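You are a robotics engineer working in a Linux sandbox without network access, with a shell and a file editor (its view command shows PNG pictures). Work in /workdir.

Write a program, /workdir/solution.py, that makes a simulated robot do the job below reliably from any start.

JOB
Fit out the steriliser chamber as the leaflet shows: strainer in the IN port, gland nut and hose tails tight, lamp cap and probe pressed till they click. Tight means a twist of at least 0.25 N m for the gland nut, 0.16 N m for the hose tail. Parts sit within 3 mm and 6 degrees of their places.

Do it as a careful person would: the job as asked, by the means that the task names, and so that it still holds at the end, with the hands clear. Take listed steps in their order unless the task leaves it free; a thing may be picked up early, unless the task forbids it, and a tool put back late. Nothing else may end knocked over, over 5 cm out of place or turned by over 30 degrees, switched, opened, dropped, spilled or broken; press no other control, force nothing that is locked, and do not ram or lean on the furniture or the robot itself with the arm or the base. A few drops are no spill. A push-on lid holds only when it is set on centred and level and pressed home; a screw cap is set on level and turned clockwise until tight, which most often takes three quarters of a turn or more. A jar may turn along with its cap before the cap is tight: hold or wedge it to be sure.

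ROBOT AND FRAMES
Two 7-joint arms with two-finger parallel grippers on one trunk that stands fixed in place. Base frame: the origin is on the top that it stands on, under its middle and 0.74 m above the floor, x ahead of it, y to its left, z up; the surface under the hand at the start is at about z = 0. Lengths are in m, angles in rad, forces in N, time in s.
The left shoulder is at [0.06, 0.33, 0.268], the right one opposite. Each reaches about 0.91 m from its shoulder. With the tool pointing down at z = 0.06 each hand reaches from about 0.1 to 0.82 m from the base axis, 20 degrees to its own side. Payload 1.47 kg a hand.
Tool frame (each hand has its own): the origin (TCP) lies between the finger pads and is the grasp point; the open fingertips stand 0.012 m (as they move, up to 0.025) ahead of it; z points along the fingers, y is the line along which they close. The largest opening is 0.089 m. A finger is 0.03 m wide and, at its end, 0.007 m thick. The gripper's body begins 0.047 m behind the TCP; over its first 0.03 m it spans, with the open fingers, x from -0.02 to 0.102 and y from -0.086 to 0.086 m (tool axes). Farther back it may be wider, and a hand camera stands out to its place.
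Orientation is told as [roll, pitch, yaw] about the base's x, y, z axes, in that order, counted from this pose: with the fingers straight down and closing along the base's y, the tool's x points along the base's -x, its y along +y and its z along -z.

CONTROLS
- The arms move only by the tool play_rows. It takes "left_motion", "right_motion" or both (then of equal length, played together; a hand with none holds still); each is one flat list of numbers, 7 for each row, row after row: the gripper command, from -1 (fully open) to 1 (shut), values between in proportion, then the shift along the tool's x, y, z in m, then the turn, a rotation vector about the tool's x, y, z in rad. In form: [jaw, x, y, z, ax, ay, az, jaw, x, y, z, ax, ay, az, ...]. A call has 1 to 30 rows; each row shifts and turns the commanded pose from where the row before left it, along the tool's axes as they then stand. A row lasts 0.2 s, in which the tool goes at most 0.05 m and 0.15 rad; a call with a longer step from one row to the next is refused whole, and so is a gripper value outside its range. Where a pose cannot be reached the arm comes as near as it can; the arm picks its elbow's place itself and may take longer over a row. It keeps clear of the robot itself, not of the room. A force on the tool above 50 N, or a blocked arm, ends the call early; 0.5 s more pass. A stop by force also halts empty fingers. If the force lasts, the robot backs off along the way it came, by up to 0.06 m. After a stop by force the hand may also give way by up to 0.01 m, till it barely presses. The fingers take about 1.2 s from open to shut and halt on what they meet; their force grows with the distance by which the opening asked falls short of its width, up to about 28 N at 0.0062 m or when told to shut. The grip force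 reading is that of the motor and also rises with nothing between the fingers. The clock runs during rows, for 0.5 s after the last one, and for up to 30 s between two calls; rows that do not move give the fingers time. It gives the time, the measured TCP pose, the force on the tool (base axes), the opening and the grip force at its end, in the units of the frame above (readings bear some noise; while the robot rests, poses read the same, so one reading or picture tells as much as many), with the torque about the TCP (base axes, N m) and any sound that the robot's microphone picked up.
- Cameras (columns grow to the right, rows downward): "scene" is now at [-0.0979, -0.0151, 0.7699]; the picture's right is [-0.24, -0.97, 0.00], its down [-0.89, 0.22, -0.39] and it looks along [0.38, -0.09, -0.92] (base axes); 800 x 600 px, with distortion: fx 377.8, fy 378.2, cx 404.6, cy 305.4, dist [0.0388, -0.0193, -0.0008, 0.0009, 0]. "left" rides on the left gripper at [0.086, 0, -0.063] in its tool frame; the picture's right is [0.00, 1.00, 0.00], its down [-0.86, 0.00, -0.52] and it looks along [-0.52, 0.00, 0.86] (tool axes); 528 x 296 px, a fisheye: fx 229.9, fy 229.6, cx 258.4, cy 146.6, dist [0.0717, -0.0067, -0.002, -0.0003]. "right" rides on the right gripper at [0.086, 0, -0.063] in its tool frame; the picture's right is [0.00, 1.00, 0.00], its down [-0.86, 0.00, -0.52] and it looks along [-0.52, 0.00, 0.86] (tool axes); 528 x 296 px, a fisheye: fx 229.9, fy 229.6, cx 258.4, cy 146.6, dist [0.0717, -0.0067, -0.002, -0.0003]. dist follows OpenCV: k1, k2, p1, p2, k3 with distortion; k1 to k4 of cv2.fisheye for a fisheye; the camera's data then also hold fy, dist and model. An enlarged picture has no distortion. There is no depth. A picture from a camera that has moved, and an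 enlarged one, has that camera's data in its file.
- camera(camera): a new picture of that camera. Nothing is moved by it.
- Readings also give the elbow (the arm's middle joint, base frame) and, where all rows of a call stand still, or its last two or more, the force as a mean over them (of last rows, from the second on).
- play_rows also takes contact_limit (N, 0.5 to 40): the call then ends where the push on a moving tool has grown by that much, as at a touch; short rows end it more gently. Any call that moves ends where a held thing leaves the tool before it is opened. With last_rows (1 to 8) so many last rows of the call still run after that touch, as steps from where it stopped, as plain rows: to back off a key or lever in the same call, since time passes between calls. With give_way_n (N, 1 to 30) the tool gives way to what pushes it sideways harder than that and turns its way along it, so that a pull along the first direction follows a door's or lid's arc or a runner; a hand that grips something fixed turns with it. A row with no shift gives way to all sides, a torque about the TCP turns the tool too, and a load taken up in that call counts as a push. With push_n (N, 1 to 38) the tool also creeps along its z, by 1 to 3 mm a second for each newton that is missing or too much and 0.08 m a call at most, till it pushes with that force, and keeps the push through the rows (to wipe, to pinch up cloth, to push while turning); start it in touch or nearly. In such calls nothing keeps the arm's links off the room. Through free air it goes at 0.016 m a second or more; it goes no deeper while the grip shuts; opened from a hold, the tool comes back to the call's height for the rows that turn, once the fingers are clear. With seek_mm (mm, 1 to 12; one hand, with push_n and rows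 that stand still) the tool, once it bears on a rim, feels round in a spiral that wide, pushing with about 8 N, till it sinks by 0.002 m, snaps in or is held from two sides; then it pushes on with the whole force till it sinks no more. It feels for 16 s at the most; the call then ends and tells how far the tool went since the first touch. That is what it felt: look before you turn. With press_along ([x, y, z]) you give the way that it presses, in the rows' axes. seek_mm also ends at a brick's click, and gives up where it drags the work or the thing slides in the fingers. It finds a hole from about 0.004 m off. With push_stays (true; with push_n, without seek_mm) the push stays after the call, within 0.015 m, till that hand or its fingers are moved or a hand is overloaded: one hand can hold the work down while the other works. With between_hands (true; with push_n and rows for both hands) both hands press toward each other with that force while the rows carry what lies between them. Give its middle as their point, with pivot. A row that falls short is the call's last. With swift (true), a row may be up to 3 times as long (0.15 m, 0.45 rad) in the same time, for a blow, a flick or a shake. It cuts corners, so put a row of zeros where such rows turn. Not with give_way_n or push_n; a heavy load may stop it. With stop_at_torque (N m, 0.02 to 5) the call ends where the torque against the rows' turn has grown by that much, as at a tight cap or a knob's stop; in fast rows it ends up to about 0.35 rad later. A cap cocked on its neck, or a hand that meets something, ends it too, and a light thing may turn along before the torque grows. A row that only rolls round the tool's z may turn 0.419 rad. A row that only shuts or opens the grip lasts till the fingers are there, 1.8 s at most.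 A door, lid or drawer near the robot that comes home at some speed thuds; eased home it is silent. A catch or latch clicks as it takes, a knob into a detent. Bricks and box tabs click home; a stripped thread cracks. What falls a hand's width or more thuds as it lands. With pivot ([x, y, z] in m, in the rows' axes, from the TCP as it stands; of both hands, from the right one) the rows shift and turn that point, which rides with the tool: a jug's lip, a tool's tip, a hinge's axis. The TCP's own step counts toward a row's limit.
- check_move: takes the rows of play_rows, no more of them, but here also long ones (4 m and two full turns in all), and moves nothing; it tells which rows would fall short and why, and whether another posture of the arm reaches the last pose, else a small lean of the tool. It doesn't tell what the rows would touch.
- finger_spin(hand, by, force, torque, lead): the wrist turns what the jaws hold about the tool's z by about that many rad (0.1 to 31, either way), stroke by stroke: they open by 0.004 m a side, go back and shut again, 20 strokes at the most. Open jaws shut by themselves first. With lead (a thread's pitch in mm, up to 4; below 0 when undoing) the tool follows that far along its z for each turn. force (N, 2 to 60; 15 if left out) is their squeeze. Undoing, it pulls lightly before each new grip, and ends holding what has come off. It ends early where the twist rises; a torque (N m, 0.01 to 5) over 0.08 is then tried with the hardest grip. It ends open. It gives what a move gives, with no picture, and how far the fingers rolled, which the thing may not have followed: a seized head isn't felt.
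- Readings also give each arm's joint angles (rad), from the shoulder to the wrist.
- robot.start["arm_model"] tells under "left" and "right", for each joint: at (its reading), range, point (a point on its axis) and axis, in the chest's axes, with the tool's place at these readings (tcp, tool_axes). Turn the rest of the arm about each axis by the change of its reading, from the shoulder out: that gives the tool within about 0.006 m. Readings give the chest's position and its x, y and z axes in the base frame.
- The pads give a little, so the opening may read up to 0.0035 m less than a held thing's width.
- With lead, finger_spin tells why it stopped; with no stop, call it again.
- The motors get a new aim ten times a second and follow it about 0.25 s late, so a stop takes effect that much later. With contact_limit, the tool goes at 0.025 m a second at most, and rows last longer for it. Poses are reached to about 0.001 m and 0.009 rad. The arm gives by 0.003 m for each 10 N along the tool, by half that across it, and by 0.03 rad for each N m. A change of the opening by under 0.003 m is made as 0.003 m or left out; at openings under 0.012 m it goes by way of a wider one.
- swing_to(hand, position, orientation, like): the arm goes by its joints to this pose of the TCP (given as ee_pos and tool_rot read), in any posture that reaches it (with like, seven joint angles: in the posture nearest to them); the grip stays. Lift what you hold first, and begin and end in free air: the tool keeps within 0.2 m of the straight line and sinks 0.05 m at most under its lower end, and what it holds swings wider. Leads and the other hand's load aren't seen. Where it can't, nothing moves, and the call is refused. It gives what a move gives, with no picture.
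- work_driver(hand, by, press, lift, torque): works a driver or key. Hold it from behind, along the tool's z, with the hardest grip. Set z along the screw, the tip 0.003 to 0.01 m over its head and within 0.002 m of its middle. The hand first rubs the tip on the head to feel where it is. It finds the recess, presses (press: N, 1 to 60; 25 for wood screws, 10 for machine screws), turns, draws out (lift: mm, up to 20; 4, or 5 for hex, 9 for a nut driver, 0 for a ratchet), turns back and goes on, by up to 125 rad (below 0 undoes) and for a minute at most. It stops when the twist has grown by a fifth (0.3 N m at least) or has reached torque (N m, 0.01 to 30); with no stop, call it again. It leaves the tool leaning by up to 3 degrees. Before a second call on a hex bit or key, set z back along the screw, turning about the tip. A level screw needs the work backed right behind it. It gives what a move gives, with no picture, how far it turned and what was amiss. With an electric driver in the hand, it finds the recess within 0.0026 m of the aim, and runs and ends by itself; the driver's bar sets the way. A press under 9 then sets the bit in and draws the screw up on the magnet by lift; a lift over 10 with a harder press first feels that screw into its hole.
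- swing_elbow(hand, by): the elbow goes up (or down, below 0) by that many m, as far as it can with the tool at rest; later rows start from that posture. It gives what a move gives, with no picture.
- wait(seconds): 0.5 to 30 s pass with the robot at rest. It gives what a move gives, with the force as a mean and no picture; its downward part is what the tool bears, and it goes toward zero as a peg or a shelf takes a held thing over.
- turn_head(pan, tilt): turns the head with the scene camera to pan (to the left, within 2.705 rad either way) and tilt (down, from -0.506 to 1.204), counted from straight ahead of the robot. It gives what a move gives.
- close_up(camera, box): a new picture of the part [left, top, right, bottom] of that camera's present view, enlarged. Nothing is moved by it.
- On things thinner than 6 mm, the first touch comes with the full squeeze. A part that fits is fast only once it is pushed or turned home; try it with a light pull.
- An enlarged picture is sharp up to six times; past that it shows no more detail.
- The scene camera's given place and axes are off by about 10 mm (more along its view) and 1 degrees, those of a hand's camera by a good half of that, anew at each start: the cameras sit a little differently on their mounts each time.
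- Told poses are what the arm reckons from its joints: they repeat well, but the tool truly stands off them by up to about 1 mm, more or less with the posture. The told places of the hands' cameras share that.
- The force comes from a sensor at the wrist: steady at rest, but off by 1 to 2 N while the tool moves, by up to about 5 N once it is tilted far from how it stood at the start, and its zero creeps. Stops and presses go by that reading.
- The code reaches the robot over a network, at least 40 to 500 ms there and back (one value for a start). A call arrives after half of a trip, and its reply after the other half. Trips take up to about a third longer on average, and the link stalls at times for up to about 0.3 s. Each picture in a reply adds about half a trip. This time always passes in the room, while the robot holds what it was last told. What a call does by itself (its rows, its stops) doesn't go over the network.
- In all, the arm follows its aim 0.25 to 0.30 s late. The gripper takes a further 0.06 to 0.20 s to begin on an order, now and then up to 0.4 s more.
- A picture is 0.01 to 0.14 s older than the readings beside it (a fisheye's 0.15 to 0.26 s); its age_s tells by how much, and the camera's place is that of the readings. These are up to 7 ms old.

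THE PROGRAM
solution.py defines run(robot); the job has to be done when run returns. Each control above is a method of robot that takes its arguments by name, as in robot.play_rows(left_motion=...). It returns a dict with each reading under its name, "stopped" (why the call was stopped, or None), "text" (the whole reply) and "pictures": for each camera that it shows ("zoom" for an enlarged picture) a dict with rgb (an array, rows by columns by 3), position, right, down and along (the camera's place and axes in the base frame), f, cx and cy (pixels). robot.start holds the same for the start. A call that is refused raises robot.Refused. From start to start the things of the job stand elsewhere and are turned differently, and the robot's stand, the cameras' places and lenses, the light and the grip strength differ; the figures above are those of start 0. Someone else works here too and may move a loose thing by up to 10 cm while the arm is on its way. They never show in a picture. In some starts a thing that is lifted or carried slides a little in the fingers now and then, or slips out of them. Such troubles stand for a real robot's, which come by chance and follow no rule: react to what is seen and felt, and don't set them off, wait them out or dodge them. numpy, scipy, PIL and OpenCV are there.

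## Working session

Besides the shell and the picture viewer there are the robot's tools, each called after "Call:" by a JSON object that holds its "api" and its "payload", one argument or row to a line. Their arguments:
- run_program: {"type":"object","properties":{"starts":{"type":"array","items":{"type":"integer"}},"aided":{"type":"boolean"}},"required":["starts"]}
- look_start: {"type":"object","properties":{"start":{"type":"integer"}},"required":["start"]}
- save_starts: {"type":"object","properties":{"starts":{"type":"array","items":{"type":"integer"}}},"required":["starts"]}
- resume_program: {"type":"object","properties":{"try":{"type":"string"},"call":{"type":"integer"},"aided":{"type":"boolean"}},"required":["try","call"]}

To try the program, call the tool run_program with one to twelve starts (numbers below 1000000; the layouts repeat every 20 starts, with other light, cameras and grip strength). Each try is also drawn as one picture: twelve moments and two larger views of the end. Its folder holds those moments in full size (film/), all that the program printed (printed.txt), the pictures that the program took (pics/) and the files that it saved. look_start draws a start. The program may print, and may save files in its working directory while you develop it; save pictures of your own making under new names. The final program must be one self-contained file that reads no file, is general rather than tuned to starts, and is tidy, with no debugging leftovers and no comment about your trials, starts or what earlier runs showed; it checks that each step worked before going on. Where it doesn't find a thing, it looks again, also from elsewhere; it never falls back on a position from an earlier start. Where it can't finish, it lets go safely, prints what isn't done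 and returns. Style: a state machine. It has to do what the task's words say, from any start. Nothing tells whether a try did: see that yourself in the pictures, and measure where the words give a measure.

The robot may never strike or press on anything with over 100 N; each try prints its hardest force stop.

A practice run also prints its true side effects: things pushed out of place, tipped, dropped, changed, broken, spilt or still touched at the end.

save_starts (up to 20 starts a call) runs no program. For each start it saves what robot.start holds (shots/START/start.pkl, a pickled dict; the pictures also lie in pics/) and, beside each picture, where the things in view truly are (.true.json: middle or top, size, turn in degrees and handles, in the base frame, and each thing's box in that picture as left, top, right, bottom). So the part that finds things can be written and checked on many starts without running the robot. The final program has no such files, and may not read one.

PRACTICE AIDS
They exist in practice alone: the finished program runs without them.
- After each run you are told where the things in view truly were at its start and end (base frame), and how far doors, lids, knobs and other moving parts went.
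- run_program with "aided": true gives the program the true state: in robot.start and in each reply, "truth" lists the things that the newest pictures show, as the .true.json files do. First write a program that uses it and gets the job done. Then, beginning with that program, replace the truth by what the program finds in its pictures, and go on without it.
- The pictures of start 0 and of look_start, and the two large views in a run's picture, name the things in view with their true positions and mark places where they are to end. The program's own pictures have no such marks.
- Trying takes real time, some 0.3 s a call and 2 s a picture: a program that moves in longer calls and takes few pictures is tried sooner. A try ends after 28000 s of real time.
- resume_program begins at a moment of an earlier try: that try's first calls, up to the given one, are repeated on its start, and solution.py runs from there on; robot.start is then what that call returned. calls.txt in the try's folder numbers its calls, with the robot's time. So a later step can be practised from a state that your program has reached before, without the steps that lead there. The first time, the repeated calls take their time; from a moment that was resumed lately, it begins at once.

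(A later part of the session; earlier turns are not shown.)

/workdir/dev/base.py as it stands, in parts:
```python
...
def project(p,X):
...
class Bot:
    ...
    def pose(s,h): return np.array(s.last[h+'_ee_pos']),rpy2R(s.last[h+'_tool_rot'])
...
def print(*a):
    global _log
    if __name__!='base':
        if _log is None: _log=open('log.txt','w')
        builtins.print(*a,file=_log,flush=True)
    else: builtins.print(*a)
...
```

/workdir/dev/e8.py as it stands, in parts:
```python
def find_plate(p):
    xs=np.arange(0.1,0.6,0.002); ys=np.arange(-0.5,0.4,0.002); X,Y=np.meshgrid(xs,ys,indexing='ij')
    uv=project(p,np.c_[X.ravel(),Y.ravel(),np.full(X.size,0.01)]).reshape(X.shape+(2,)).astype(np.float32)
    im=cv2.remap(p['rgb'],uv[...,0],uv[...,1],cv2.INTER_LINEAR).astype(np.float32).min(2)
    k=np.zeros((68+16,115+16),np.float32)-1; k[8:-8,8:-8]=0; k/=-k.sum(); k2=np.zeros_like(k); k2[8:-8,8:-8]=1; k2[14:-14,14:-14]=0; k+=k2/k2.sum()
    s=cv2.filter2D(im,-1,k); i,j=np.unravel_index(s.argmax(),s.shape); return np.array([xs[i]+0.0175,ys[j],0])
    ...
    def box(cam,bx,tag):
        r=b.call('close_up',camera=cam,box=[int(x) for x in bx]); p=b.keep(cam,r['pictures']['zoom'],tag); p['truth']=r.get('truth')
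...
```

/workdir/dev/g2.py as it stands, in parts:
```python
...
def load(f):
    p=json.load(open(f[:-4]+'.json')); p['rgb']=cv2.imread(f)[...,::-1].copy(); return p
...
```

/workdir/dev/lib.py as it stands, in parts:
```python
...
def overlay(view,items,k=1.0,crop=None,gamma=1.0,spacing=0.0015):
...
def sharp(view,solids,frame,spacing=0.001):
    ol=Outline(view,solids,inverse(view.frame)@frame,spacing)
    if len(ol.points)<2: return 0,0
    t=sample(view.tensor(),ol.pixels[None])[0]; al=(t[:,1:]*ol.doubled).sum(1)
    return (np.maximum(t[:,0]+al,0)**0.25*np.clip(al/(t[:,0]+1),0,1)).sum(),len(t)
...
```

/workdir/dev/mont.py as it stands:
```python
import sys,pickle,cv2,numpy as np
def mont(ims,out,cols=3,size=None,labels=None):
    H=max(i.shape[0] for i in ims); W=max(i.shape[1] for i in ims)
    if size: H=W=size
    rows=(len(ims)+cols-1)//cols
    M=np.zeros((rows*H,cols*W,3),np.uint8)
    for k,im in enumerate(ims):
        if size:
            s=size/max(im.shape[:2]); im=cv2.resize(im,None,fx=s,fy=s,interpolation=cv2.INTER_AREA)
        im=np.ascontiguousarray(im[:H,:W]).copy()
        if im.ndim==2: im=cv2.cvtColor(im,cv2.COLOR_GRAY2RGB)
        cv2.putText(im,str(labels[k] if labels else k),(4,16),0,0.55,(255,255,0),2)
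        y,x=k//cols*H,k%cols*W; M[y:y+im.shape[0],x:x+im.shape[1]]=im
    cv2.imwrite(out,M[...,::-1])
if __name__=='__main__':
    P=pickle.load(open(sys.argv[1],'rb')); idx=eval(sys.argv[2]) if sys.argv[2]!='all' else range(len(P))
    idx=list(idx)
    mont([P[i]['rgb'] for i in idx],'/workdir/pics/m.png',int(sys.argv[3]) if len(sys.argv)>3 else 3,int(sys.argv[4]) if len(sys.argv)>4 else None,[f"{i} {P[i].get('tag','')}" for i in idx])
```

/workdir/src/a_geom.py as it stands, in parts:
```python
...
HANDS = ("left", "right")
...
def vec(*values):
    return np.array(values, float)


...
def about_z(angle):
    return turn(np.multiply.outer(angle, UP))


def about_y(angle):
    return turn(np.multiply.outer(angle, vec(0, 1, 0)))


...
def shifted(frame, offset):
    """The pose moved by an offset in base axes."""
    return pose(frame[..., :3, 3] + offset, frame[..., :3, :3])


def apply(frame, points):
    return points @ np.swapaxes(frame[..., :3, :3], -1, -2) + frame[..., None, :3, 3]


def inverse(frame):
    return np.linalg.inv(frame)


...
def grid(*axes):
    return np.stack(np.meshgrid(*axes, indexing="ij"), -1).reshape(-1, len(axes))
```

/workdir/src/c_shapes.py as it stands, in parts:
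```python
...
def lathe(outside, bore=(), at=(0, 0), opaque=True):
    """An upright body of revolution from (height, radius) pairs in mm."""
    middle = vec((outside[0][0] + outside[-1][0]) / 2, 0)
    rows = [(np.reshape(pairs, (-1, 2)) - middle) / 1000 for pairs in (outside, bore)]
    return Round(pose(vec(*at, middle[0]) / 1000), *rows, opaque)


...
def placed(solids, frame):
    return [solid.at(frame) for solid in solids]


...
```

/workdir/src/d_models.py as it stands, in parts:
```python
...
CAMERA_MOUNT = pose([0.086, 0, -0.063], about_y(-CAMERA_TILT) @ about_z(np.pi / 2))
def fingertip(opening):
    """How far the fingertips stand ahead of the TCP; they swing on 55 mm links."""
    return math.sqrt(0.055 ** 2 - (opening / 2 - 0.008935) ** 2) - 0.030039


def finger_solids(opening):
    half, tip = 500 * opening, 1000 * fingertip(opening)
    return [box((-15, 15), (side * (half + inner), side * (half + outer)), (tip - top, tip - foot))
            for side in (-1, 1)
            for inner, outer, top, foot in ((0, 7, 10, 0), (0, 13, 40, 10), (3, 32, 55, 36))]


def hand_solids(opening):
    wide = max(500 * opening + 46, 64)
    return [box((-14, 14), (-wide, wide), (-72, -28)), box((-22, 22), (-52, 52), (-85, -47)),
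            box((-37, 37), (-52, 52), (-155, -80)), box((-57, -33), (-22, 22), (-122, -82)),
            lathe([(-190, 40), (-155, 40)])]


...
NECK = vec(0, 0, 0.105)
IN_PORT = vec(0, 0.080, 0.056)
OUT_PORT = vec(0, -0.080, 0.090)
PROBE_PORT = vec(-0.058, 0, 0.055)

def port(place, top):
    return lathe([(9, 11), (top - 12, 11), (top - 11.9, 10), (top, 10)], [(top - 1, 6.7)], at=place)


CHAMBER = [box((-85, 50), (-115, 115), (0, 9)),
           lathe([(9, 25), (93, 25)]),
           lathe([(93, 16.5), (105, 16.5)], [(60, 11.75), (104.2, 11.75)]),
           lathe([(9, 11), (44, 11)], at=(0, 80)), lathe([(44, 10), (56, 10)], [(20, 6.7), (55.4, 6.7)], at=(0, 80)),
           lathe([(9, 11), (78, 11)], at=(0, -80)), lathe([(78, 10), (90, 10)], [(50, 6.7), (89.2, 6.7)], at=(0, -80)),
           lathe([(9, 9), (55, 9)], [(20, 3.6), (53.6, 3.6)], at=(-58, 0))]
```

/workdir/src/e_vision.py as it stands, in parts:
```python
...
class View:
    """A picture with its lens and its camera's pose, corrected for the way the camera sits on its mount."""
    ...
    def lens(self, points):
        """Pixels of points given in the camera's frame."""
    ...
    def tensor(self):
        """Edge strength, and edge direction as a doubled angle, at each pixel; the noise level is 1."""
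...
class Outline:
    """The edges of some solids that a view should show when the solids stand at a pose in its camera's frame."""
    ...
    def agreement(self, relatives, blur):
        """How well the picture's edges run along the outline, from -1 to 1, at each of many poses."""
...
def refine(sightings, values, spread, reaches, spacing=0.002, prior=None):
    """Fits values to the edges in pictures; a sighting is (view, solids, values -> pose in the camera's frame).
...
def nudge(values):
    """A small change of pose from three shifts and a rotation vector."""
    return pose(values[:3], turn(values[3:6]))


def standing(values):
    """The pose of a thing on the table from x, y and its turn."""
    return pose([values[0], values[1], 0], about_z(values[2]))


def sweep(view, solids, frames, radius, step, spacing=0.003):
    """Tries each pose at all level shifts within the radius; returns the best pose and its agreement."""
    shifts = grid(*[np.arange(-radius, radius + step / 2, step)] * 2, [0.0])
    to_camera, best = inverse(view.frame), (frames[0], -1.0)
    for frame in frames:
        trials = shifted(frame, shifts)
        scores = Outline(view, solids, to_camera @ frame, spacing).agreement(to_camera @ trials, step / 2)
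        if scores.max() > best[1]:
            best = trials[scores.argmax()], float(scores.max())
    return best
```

```bash
cd /workdir/dev; python3 - <<'E'
import re
s=open('../src/d_models.py').read()
i=s.index('def port(')
s=s[:i]+'''CHAMBER = [box((-85, 50), (-115, 115), (0, 9)), lathe([(9, 32.4), (12.5, 32.4)]), lathe([(12.5, 24.9), (93.5, 24.9)]),
           lathe([(93.5, 16.4), (104.8, 16.4)], [(60, 11.75), (104.2, 11.75)]),
           lathe([(9, 11.1), (45, 11.1)], at=(0, 80)), lathe([(45, 10), (56, 10)], [(20, 6.7), (55.4, 6.7)], at=(0, 80)),
           lathe([(49, 11.1), (79, 11.1)], at=(0, -80)), lathe([(79, 10), (90, 10)], [(50, 6.7), (89.3, 6.7)], at=(0, -80)),
           lathe([(9, 8.9), (55, 8.9)], [(20, 3.6), (53.6, 3.6)], at=(-58, 0)),
           rod(vec(0, 0.02, 0.020), vec(0, 0.075, 0.020), 0.007), rod(vec(0, -0.02, 0.060), vec(0, -0.075, 0.060), 0.007),
           rod(vec(-0.02, 0, 0.0285), vec(-0.055, 0, 0.0285), 0.0035)]
'''
open('../src/d_models.py','w').write(s)
E
cat > t3.py <<'E'
from lib import *
P=pickle.load(open('../runs/003_start0/pics.pkl','rb'))
cor=nudge(vec(-3.9,-0.4,1.7,2.9,-9.4,-5.7)/1000); F=standing([0.32,-0.0724,0])
groups=[[6*g+1,6*g+2,6*g+3,6*g+4,6*g+5] for g in range(6)]
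V={i:View(P[i],cor) for g in groups for i in g}
for g in groups:
    x,sc=refine([(V[i],CHAMBER,lambda x,v=V[i]:inverse(v.told@cor@nudge(x))@F) for i in g],np.zeros(6),vec(.001,.001,.001,.003,.003,.003),[0.0015,0.0008,0.0006])
    print((x*1e3).round(2),round(sc,2))
    for i in g: V[i].frame=V[i].told@cor@nudge(x)
mont([overlay(V[i],[(CHAMBER,F)],0.9,spacing=0.002,crop=(60,60,468,468)) for i in (8,9,10,11,32,33,34,35)],'../pics/m.png',4)
E
python3 t3.py
```

```text
[-0.13  0.16  0.32  0.65  0.09 -1.67] 0.37
[-0.26  0.06  0.35 -0.15  0.85 -1.18] 0.43
[-0.47  0.06  0.12  0.25  1.94 -0.62] 0.47
[-0.09  0.42  0.23  1.07 -0.49 -2.1 ] 0.41
[-0.09 -0.39  0.61 -0.81  0.09 -1.71] 0.48
[-0.46  0.33  0.67  2.48  1.52  0.13] 0.36
```

View /workdir/pics/m.png

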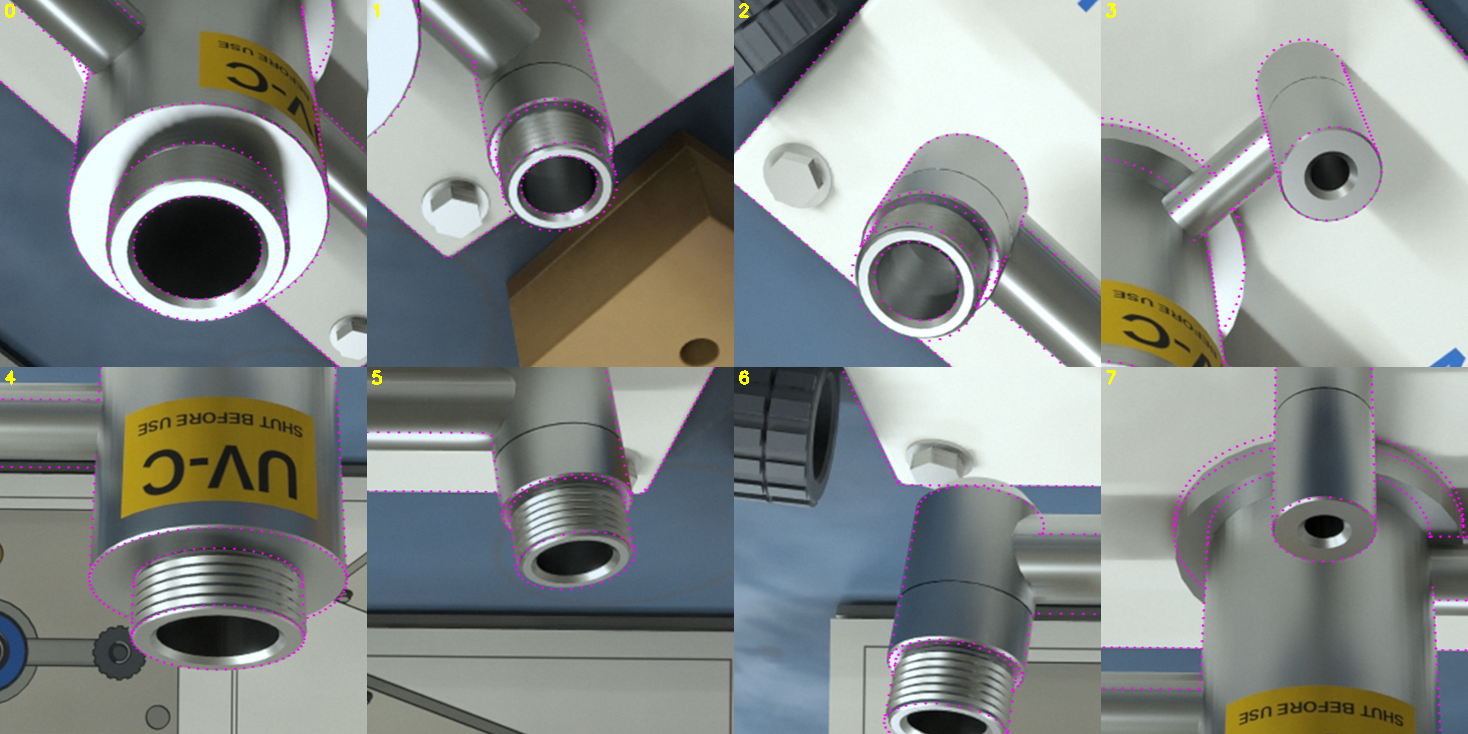

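```bash
cd /workdir/dev; python3 - <<'E'
s=open('../src/d_models.py').read()
i=s.index('CHAMBER = [')
s=s[:i]+'''
def threaded_port(y, foot, top):
    return [lathe([(foot, 11.1), (top - 11.6, 11.1)], at=(0, y)),
            lathe([(top - 11.6, 9.9), (top, 9.6)], [(top - 30, 6.7), (top - 0.7, 6.7), (top, 7.5)], at=(0, y))]


CHAMBER = [box((-85, 50), (-115, 115), (0, 9)), lathe([(9, 32.4), (13, 32.4)]), lathe([(13, 24.9), (93, 24.9)]),
           lathe([(93, 16.5), (105, 16.3)], [(60, 11.75), (103.9, 11.75), (105, 13)]),
           *threaded_port(80, 9, 56), *threaded_port(-80, 49, 90),
           lathe([(9, 8.9), (55, 8.9)], [(20, 3.6), (53.6, 3.6), (55, 5)], at=(-58, 0)),
           rod(vec(0, 0.02, 0.020), vec(0, 0.075, 0.020), 0.007), rod(vec(0, -0.02, 0.060), vec(0, -0.075, 0.060), 0.007),
           rod(vec(-0.02, 0, 0.0285), vec(-0.055, 0, 0.0285), 0.0035)]
'''
open('../src/d_models.py','w').write(s)
E
cat > t4.py <<'E'
from lib import *
from base import find_plate
from scipy.optimize import least_squares
SP=vec(.02,.02,.2,.005,.005,.005,.01,.01,.01)
KEY=np.vstack([grid([-0.085,0.05],[-0.115,0.115],[0.009]),NECK,IN_PORT,OUT_PORT,PROBE_PORT])
def hand_block(v,w): v.blockers=placed(finger_solids(w)+hand_solids(w)[:1],v.frame@inverse(CAMERA_MOUNT))
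def cal(views,guess):
    seen=[]
    for v in views:
        F,a=sweep(v,CHAMBER,[guess@pose([0,0,0],about_z(t)) for t in np.arange(-0.15,0.16,0.05)],0.032,0.004,0.005)
        x,s=refine([(v,CHAMBER,lambda x:inverse(v.frame)@F@nudge(x))],np.zeros(6),vec(.01,.01,.006,.01,.01,.05),[0.005,0.003,0.0015],0.003)
        seen.append(v.project(apply(F@nudge(x),KEY))); 
    rel=[lambda x,v=v:inverse(v.told@nudge(x[3:]))@standing(x) for v in views]
    pr=np.r_[guess[:2,3],np.zeros(7)]
    x=least_squares(lambda x:np.r_[np.concatenate([(v.lens(apply(r(x),KEY))-s).ravel() for v,r,s in zip(views,rel,seen)]),(x-pr)/SP],pr,x_scale=SP).x
    x2,s=refine([(v,CHAMBER,r) for v,r in zip(views,rel)],x,SP,[0.002,0.001,0.0008],prior=pr)
    return x2,s,a
if __name__=='__main__':
  out={}; ims=[]
  for st in (0,2,3,4,6,7,9):
    P=pickle.load(open(f'../runs/010_start{st}/pics.pkl','rb'))
    C=find_plate([p for p in P if p['cam']=='scene'][0])
    for h in HANDS:
        ps=[p for p in P if p['cam']==h and p['tag']=='cal']; V=[View(p) for p in ps]
        for v,p in zip(V,ps): hand_block(v,p['state'][h+'_grip_width'])
        t=time.time(); x,s,a=cal(V,pose(C)); print(st,h,C[:2].round(3),(x*1e3).round(1),round(s,2),round(a,2),round(time.time()-t,1)); out[st,h]=x
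        p=[p for p in P if p['cam']==h and p['tag']=='fingers'][1]; v=View(p,nudge(x[3:])); w=p['state'][h+'_grip_width']
        ims.append(overlay(v,[(finger_solids(w),v.told@inverse(CAMERA_MOUNT))],0.75,(20,0,528,300),0.5))
  pickle.dump(out,open('cal.pkl','wb')); mont(ims,'../pics/m.png',4)
E
python3 t4.py
```

```text
Traceback (most recent call last):
  File "/workdir/dev/t4.py", line 2, in <module>
    from base import find_plate
ImportError: cannot import name 'find_plate' from 'base' (/workdir/dev/base.py)
```

```bash
cd /workdir/dev; python3 - <<'E'
s=open('t4.py').read()
s=s.replace("from base import find_plate\n","import base\nexec(open('e8.py').read().split('def cyl')[0],vars(base)); find_plate=base.find_plate\n")
open('t4.py','w').write(s)
E
python3 t4.py
```

```text
0 left [ 0.322 -0.07 ] [320.6 -71.    0.5  -1.4   5.9 -14.   -2.7   1.2  -4.8] 0.45 0.34 0.5
0 right [ 0.322 -0.07 ] [320.4 -71.6   3.7  -2.9  -1.    1.7   2.2 -11.4 -12.3] 0.49 0.53 0.6
2 left [ 0.272 -0.078] [268.6 -72.1  13.4  -2.6  -2.1  -0.9  -0.3  17.1  -5.5] 0.51 0.55 0.5
2 right [ 0.272 -0.078] [267.5 -69.6  -3.4  -4.2   1.2  -5.1   0.8  -1.3  -2.4] 0.45 0.45 0.5
3 left [ 0.388 -0.074] [370.2 -71.3   0.1  -1.7   0.9  -5.4   4.2  -7.4  -6.2] 0.5 0.56 0.5
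3 right [ 0.388 -0.074] [370.2 -72.1   4.6   0.7  -6.   -1.7   2.7  -0.9   1.2] 0.48 0.52 0.5
4 left [ 0.384 -0.116] [ 369.2 -120.4   -4.4   -0.5    1.2    1.4  -11.1   -9.3    8.2] 0.43 0.54 0.5
4 right [ 0.384 -0.116] [ 369.  -121.3   -7.9    0.4   11.   -10.9   -2.5    3.8   -2.3] 0.45 0.31 0.5
6 left [ 0.312 -0.02 ] [322.2 -22.2   0.8   1.9  -0.7  -6.7  14.3   9.8   2.8] 0.47 0.5 0.5
6 right [ 0.312 -0.02 ] [322.9 -20.7   5.5  -0.4   2.4  -5.3  -7.1  -2.9  -1.3] 0.43 0.53 0.5
7 left [ 0.312 -0.06 ] [321.3 -71.3   9.8  -6.1  -4.1  -6.1   2.8  14.2  -6.9] 0.49 0.56 0.5
7 right [ 0.312 -0.06 ] [320.6 -69.4  -4.9   5.8  -4.4  -5.5   5.3 -10.6  -4. ] 0.46 0.51 0.5
9 left [ 0.362 -0.184] [ 371.4 -170.5    3.1    4.     1.4   -1.2    2.2   16.8   -6.5] 0.41 0.5 0.5
9 right [ 0.362 -0.184] [ 369.7 -170.9   -4.9   -0.8    0.3   -1.5   -5.     3.7    4.4] 0.48 0.47 0.5
```

View /workdir/pics/m.png

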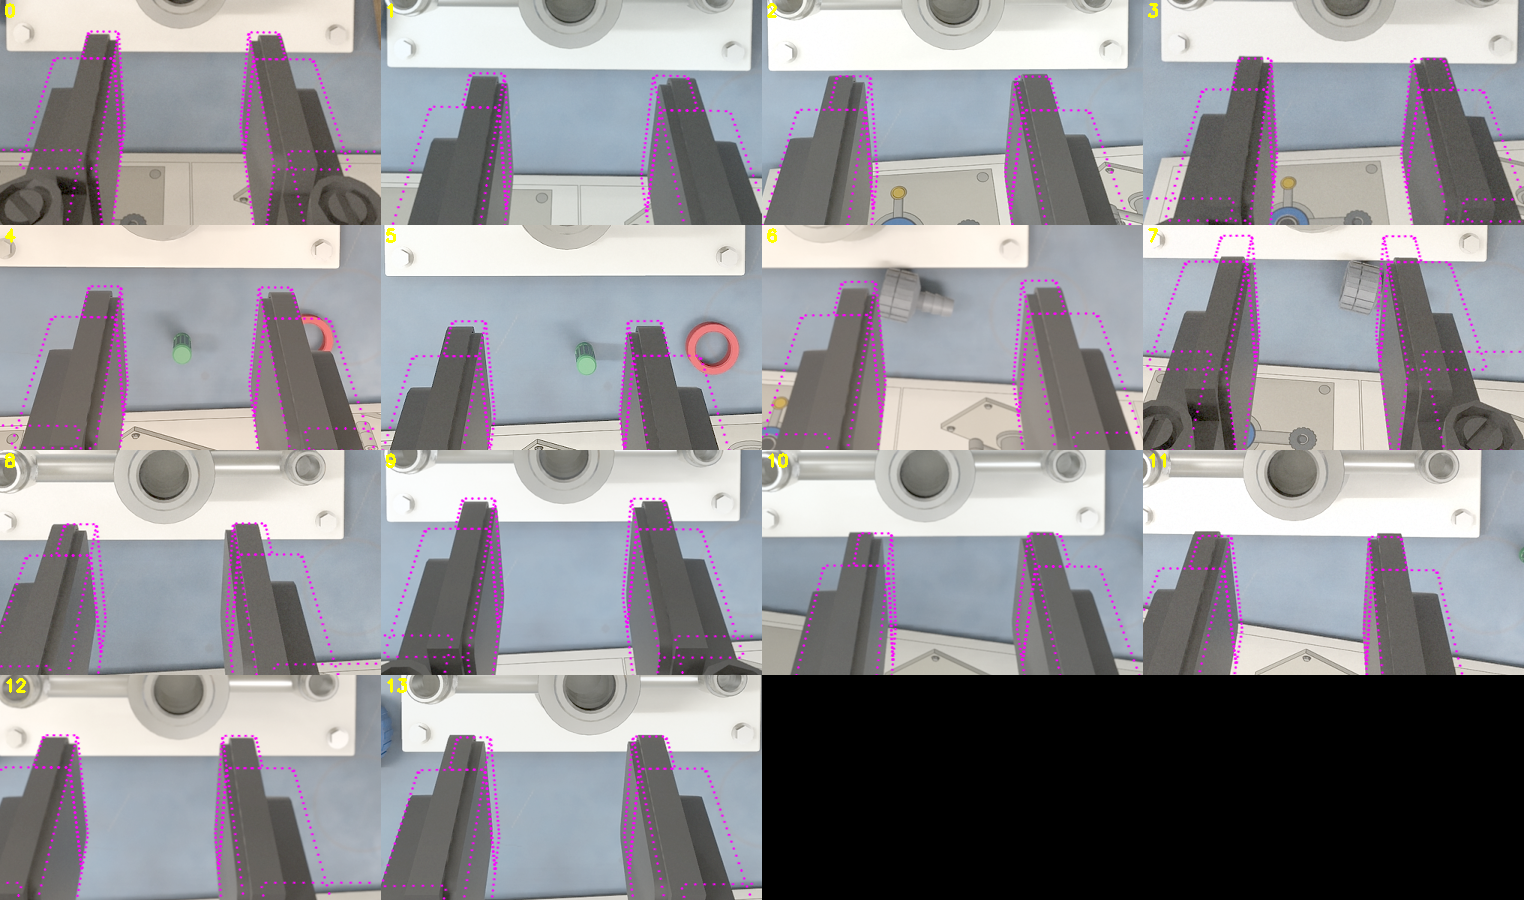

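```bash
cd /workdir/dev; python3 - <<'E'
s=open('../src/e_vision.py').read()
i=s.index('def sweep(')
s=s[:i]+'''def spread_over(*halves, step):
    """Shifts on a grid, out to the given distance along each axis."""
    return grid(*[np.arange(-round(half / step), round(half / step) + 1) * step for half in halves])


def sweep(view, solids, frames, shifts, step, spacing=0.003):
    """Tries each pose at all the shifts; returns the pose whose outline agrees best, and how well."""
    to_camera, best = inverse(view.frame), (frames[0], -1.0)
    for frame in frames:
        trials = shifted(frame, shifts)
        scores = Outline(view, solids, to_camera @ frame, spacing).agreement(to_camera @ trials, step / 2)
        if scores.max() > best[1]:
            best = trials[scores.argmax()], float(scores.max())
    return best
'''
open('../src/e_vision.py','w').write(s)
E
cat > t4.py <<'E'
from lib import *
import base
exec(open('e8.py').read().split('def cyl')[0],vars(base)); find_plate=base.find_plate
from scipy.optimize import least_squares
SP=vec(.02,.02,.2,.005,.005,.008,.01,.01,.01)
D=dict(a=15,p=1.7,t=7,b=14,e=1,c=11,s=19,r=13,dz=0,dy=0)
def fm(d,w):
    g=type('G',(),d); h=500*w+g.dy; tip=1000*fingertip(w)+g.dz
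    return [box((-x,x),(s*(h+i),s*(h+o)),(tip-70,tip-f)) for s in(-1,1) for x,i,o,f in((g.b,0,g.p,g.e),(g.a,g.p,g.t,0),(g.c,g.t,g.r,g.s))]
def block(v,w,f=True):
    tip=1000*fingertip(w)
    v.blockers=placed((finger_solids(w) if f else [])+[box((-30,22),(-120,120),(-100,tip-42))],v.frame@inverse(CAMERA_MOUNT))
def copy(v):
    c=View.__new__(View); c.__dict__.update(v.__dict__); return c
def cal(ps,h,guess):
    sights=[]; x=np.r_[guess[:2,3],np.zeros(7)]; pr=x.copy(); log=[]
    for k,p in enumerate(ps):
        w=p['state'][h+'_grip_width']; v=View(p,nudge(x[3:])); v.tensor(); T=v.told@inverse(CAMERA_MOUNT); f=copy(v); block(f,w,False)
        if k==0:
            F,a=sweep(f,fm(D,w),[T],spread_over(.014,.014,.022,step=0.002)@v.frame[:3,:3].T,0.002,0.002); x[3:6]=(T-F)[:3,3]@v.frame[:3,:3]; log.append(a)
        sights.append((f,fm(D,w),lambda x:inverse(CAMERA_MOUNT@nudge(x[3:]))))
        v.frame=f.frame=v.told@nudge(x[3:]); block(v,w)
        if p['tag']=='cal':
            if k==0:
                x,s=refine(sights,x,SP,[0.002,0.001],prior=pr); v.frame=f.frame=v.told@nudge(x[3:]); log.append(s)
                F,a=sweep(v,CHAMBER,[guess@pose([0,0,0],about_z(t)) for t in np.arange(-0.15,0.16,0.03)],spread_over(.036,.036,0,step=0.004),0.004,0.005); log.append(a)
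                x[:3]=F[0,3],F[1,3],np.arctan2(F[1,0],F[0,0])
            sights.append((v,CHAMBER,lambda x,v=v:inverse(v.told@nudge(x[3:]))@standing(x)))
            x,s=refine(sights,x,SP,[0.005,0.003,0.002,0.001,0.0008],prior=pr); log.append(s); log.append(x[:3]*1e3)
    x,s=refine(sights,x,SP,[0.0015,0.0008],prior=pr)
    return x,s,log
if __name__=='__main__':
 for it in range(2):
  out={}; ims=[]; S=[]
  for st in (0,2,3,4,6,7,9):
    P=pickle.load(open(f'../runs/010_start{st}/pics.pkl','rb'))
    C=find_plate([p for p in P if p['cam']=='scene'][0])
    for h in HANDS:
        fs=[p for p in P if p['cam']==h and p['tag']=='fingers']; ps=[p for p in P if p['cam']==h and p['tag']=='cal']
        t=time.time(); x,s,a=cal(ps+fs,h,pose(C)); out[st,h]=x
        if it: print(st,h,(x*1e3).round(1),round(s,2),*[np.round(b,2 if np.ndim(b)==0 else 1) for b in a],round(time.time()-t,1))
        for k,p in enumerate(fs):
            v=View(p,nudge(x[3:])); w=p['state'][h+'_grip_width']; block(v,w,False); S.append((v,v.told@inverse(CAMERA_MOUNT),w))
            if st in(0,4) : ims.append(overlay(v,[(fm(D,w),S[-1][1])],0.9,(20,0,528,320) if k else (0,150,528,480),0.5))
  if it==0:
    for k,span in (('dz',1.2),('dy',1),('t',1),('p',1),('e',1),('a',1.5),('b',1.5),('s',4),('r',2),('c',3),('s',2)):
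        vals=D[k]+np.linspace(-span,span,11); sc=np.array([sum(sharp(v,fm({**D,k:q},w),T)[0] for v,T,w in S) for q in vals]); print(k,vals[sc.argmax()].round(2),(sc/sc.max()).round(2)); D[k]=float(vals[sc.argmax()])
 pickle.dump(out,open('cal.pkl','wb')); mont(ims[:9],'../pics/m.png',3)
E
time python3 t4.py
```

```text
dz -0.24 [0.95 0.97 0.98 0.99 1.   0.99 0.97 0.96 0.94 0.92 0.91]
dy 0.2 [0.29 0.32 0.41 0.59 0.82 0.99 1.   0.83 0.61 0.45 0.36]
t 7.0 [0.83 0.84 0.86 0.91 0.98 1.   0.97 0.93 0.9  0.89 0.89]
p 0.7 [1.   0.94 0.92 0.91 0.94 0.97 1.   0.98 0.94 0.9  0.88]
e 0.8 [0.92 0.92 0.93 0.97 1.   0.99 0.98 0.97 0.96 0.94 0.93]
a 15.3 [0.85 0.86 0.88 0.9  0.93 1.   1.   1.   0.99 0.98 0.97]
b 14.0 [0.9  0.92 0.95 0.97 0.99 1.   1.   0.94 0.92 0.91 0.91]
s 15.0 [1.   1.   0.99 0.98 0.98 0.98 0.98 0.97 0.97 0.97 0.96]
r 12.6 [0.96 0.96 0.95 0.96 1.   0.99 0.94 0.92 0.92 0.93 0.93]
c 11.0 [0.93 0.95 0.96 0.98 0.99 1.   1.   0.99 0.97 0.96 0.96]
s 13.8 [1.   1.   1.   1.   0.99 0.99 0.99 0.99 0.98 0.98 0.98]
0 left [320.7 -71.    2.6  -1.5   5.9 -14.   -3.    1.6  -6.8] 0.42 0.27 0.49 0.47 0.47 [321.5 -70.9  -2.6] 0.44 [320.7 -71.    3.7] 1.0
0 right [320.2 -71.6   1.1  -3.9  -0.8   1.8   3.2  -8.6  -9.2] 0.47 0.31 0.55 0.54 0.52 [320.6 -71.9  -7. ] 0.47 [320.3 -71.7  -0.7] 1.1
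2 left [268.2 -72.1   5.8  -1.2  -1.3  -1.    3.3  13.    1. ] 0.47 0.33 0.58 0.51 0.52 [270.1 -70.9   7.5] 0.48 [268.4 -72.2  10.6] 1.1
2 right [267.2 -69.6   1.4  -4.6   1.8  -5.1   2.8  -0.   -7. ] 0.44 0.29 0.54 0.54 0.49 [268.2 -69.6  -3.9] 0.45 [267.3 -69.7  -0.7] 1.1
3 left [370.2 -71.3   0.4  -1.8   0.7  -5.4   3.7  -7.2  -6.3] 0.47 0.34 0.56 0.55 0.51 [370.3 -71.   -3.5] 0.49 [370.2 -71.3   1.1] 1.0
3 right [370.1 -72.2   8.5   1.   -6.   -1.7   3.2  -1.7  -3.6] 0.48 0.2 0.56 0.48 0.52 [370.7 -71.8   4.6] 0.48 [370.2 -72.2   7.3] 1.0
4 left [ 369.9 -120.9    2.2   -1.4    0.2    1.2  -14.2   -8.2    1.3] 0.44 0.39 0.6 0.52 0.45 [ 369.2 -121.1    0.5] 0.43 [ 369.9 -120.8    2. ] 1.0
4 right [ 367.  -122.1    1.9   -0.1    6.4  -11.5   -9.7    3.2  -11.8] 0.33 0.25 0.53 0.49 0.48 [ 363.8 -121.3  -10.4] 0.32 [ 367.  -122.3   -0.2] 1.0
6 left [321.4 -22.5  -0.9   4.9   0.3  -6.8  19.2   0.9   2.1] 0.41 0.3 0.54 0.54 0.49 [323.4 -20.3   2. ] 0.42 [321.4 -22.3   0.3] 1.0
6 right [322.9 -20.5   7.4  -1.4   2.   -5.8  -8.2   1.2  -2.9] 0.44 0.3 0.59 0.54 0.51 [321.6 -21.1   2.9] 0.43 [322.8 -20.4  10.8] 1.0
7 left [320.7 -71.7   1.5  -3.2  -3.3  -6.7   6.3   4.9  -2.9] 0.44 0.37 0.54 0.56 0.52 [322.8 -69.7   4.2] 0.44 [320.8 -71.7   2.4] 1.0
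7 right [320.7 -69.6  -2.6   6.6  -2.9  -5.4   9.6 -13.2  -7.4] 0.43 0.27 0.53 0.52 0.47 [322.4 -69.3  -7.4] 0.44 [320.7 -69.7  -6.3] 1.0
9 left [ 371.4 -171.    -0.8    5.1    0.2   -2.2   -2.1   11.7   -3.7] 0.4 0.38 0.57 0.52 0.47 [ 370.5 -170.2   -5.4] 0.4 [ 371.4 -171.    -1.2] 1.0
9 right [ 370.  -170.9   -1.2    0.8    0.8   -1.6   -4.5   -0.7   -0.3] 0.47 0.32 0.59 0.54 0.51 [ 371.3 -169.9   -0.6] 0.45 [ 370.  -170.8   -2.6] 1.0
real	1m25.999s
user	1m26.769s
sys	0m1.160s
```

```bash
cd /workdir/dev; python3 - <<'E'
from lib import *
import glob
for r in ('005','007','008','009'):
    P=pickle.load(open(f'../runs/{r}_start0/pics.pkl','rb')); print(r,[(i,p['tag']) for i,p in enumerate(P)])
for st in (2,3,4,6,7,9):
    P=pickle.load(open(f'../runs/010_start{st}/pics.pkl','rb')); print(st,[(i,p['tag'][:8]) for i,p in enumerate(P) if p['cam']=='scene'])
print(sorted(glob.glob('../runs/004_start0/pics/*.png')))
P5=pickle.load(open('../runs/005_start0/pics.pkl','rb')); P9=pickle.load(open('../runs/009_start0/pics.pkl','rb'))
P=pickle.load(open('../runs/010_start3/pics.pkl','rb'))
ims=[p['rgb'] for p in P5[:4]]+[p['rgb'] for p in P9[1:3]]+[p['rgb'][:,100:700] for p in P if p['tag'] in('lamp block','inlet strainer')]
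mont(ims,'../pics/m.png',4,400)
E
```

```text
005 [(0, 'sleeve'), (1, 'held'), (2, 'held'), (3, 'over'), (4, 'in'), (5, 'in'), (6, 'seal'), (7, 'held'), (8, 'over'), (9, 'on')]
007 [(0, 'held'), (1, 'over'), (2, 'on'), (3, 'left')]
008 [(0, 'over'), (1, 'on'), (2, 'left'), (3, 'nut'), (4, 'over')]
009 [(0, 'on'), (1, 'left'), (2, 'nut'), (3, 'nut'), (4, 'over'), (5, 'on')]
2 [(4, 'survey'), (5, 'chamber'), (6, 'inlet st'), (7, 'lamp cap'), (8, 'hose tai'), (9, 'hose tai'), (10, 'temperat')]
3 [(4, 'survey'), (5, 'chamber'), (6, 'inlet st'), (7, 'lamp cap'), (8, 'hose tai'), (9, 'hose tai'), (10, 'temperat')]
4 [(4, 'survey'), (5, 'chamber'), (6, 'inlet st'), (7, 'lamp cap'), (8, 'hose tai'), (9, 'hose tai'), (10, 'temperat')]
6 [(4, 'survey'), (5, 'chamber'), (6, 'inlet st'), (7, 'lamp cap'), (8, 'hose tai'), (9, 'hose tai'), (10, 'temperat'), (11, 'lamp blo')]
7 [(4, 'survey'), (5, 'chamber'), (6, 'inlet st'), (7, 'lamp cap'), (8, 'hose tai'), (9, 'hose tai'), (10, 'temperat')]
9 [(4, 'survey'), (5, 'chamber'), (6, 'inlet st'), (7, 'lamp cap'), (8, 'hose tai'), (9, 'hose tai'), (10, 'temperat')]
['../runs/004_start0/pics/000_left.png', '../runs/004_start0/pics/000_right.png', '../runs/004_start0/pics/000_scene.png', '../runs/004_start0/pics/003_scene.png', '../runs/004_start0/pics/006_zoom.png', '../runs/004_start0/pics/007_zoom.png', '../runs/004_start0/pics/008_right.png', '../runs/004_start0/pics/011_zoom.png', '../runs/004_start0/pics/012_zoom.png', '../runs/004_start0/pics/013_right.png', '../runs/004_start0/pics/017_zoom.png', '../runs/004_start0/pics/018_zoom.png', '../runs/004_start0/pics/019_right.png', '../runs/004_start0/pics/025_zoom.png', '../runs/004_start0/pics/030_zoom.png', '../runs/004_start0/pics/035_zoom.png']
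```

View /workdir/pics/m.png

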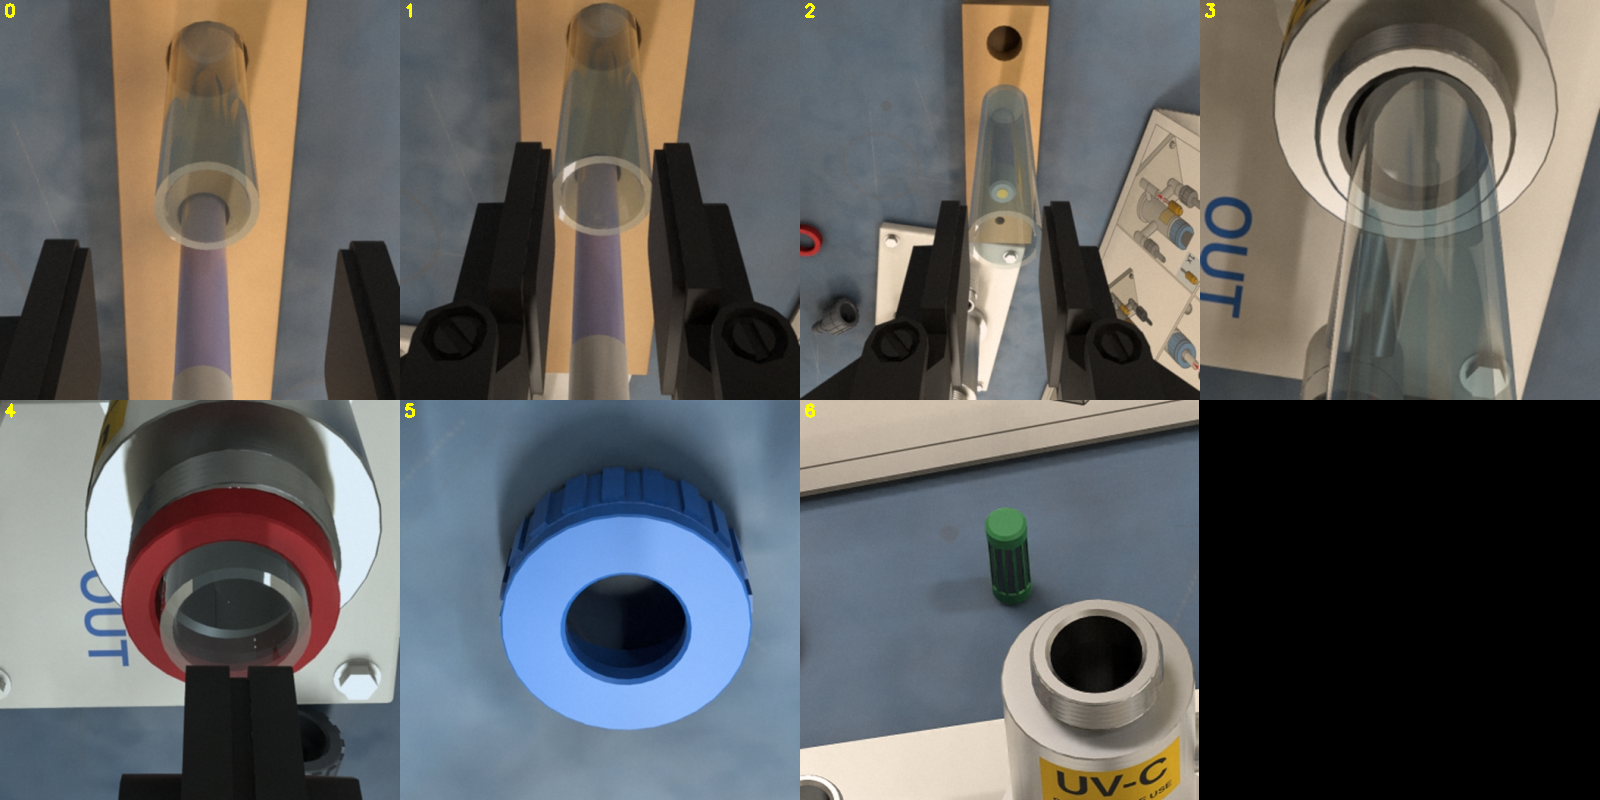

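```bash
cd /workdir; python3 - <<'E'
import json,numpy as np
for s in range(20):
    d=json.load(open(f'/workdir/shots/{s}/pics/000_scene.true.json'))
    d=d if isinstance(d,list) else d.get('things',d)
    print(s,[(t['name'][:7],t.get('centre') or t.get('middle'),t['yaw']) for t in d if t['name'] in('leaflet','parts box','pipe tee','thread tape')], [t['size'] for t in d if t['name'] in('leaflet','parts box')] if s<3 else '')
E
```

```text
0 [('leaflet', [0.536, -0.012, 0.133], -90.0)] [[0.42, 0.193, 0.265]]
1 [('leaflet', [0.598, 0.039, 0.133], -87.0)] [[0.42, 0.193, 0.265]]
2 [('leaflet', [0.469, 0.029, 0.133], -87.0), ('thread ', [0.52, 0.38, 0.008], -90.0), ('pipe te', [0.558, 0.474, 0.013], -60.0)] [[0.42, 0.193, 0.265]]
3 [('leaflet', [0.614, -0.089, 0.133], -87.0)] 
4 [('leaflet', [0.595, -0.043, 0.133], -93.0)] 
5 [('leaflet', [0.555, -0.24, 0.133], -93.0), ('thread ', [0.57, 0.28, 0.008], -90.0)] 
6 [('leaflet', [0.557, -0.077, 0.133], -87.0)] 
7 [('leaflet', [0.531, -0.084, 0.133], -98.0), ('thread ', [0.57, 0.38, 0.008], -90.0)] 
8 [('leaflet', [0.618, -0.114, 0.133], -89.0)] 
9 [] 
10 [('leaflet', [0.59, -0.02, 0.133], -89.0), ('thread ', [0.62, 0.53, 0.008], -90.0)] 
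11 [('leaflet', [0.557, -0.061, 0.133], -94.0), ('thread ', [0.57, 0.33, 0.008], -90.0)] 
12 [('leaflet', [0.614, -0.184, 0.133], -90.0)] 
13 [('leaflet', [0.594, -0.08, 0.133], -89.0)] 
14 [('leaflet', [0.545, -0.069, 0.133], -91.0), ('thread ', [0.57, 0.38, 0.008], -90.0), ('pipe te', [0.608, 0.474, 0.013], -60.0)] 
15 [('leaflet', [0.603, -0.079, 0.133], -87.0)] 
16 [('leaflet', [0.606, 0.038, 0.133], -87.0)] 
17 [('leaflet', [0.567, -0.108, 0.133], -92.0)] 
18 [('leaflet', [0.516, 0.134, 0.133], -87.0), ('thread ', [0.57, 0.48, 0.008], -90.0)] 
19 [('leaflet', [0.607, -0.265, 0.133], -88.0), ('parts b', [0.63, -0.63, 0.058], -96.0)] 
```

```bash
cd /workdir/dev; cat > t5.py <<'E'
from lib import *
P=pickle.load(open('../runs/010_start0/pics.pkl','rb')); cal=pickle.load(open('cal.pkl','rb'))
def leaf(lean,L,w=0.21,x0=-0.0965): 
    R=about_y(lean); return [Box(pose(vec(x0,0,0)+R@vec(0.002,0,L/2),R),vec(0.002,w,L/2))]
F=standing([0.536,-0.012,0])
V=[View(P[4])]+[View(P[i],nudge(cal[0,P[i]['cam']][3:])) for i in(0,2,22)]
x,s=refine([(V[0],CHAMBER,lambda x:inverse(V[0].told@nudge(x))@standing([0.32,-0.07,0]))],np.zeros(6),vec(.01,.01,.015,.017,.017,.017),[0.012,0.006,0.003,0.002]); print(x,s); V[0].frame=V[0].told@nudge(x)
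B=[box((-75,75),(-65,65),(0,115))]; FB=standing([0.58,-0.53,np.radians(-96)])
K=[box((-100,100),(-28,28),(0,28))]; FK=standing([0.327,0.16,np.radians(-81)])
mont([overlay(v,[(leaf(0.47,0.297),F),(B,FB),(K,FK)],1.3 if i else 1.4,None if i else (130,40,630,340),spacing=0.012) for i,v in enumerate(V)],'../pics/m.png',2)
E
python3 t5.py
```

```text
[ 0.0047  0.0018  0.0027  0.0024 -0.0056  0.0044] 0.3733531467484229
```

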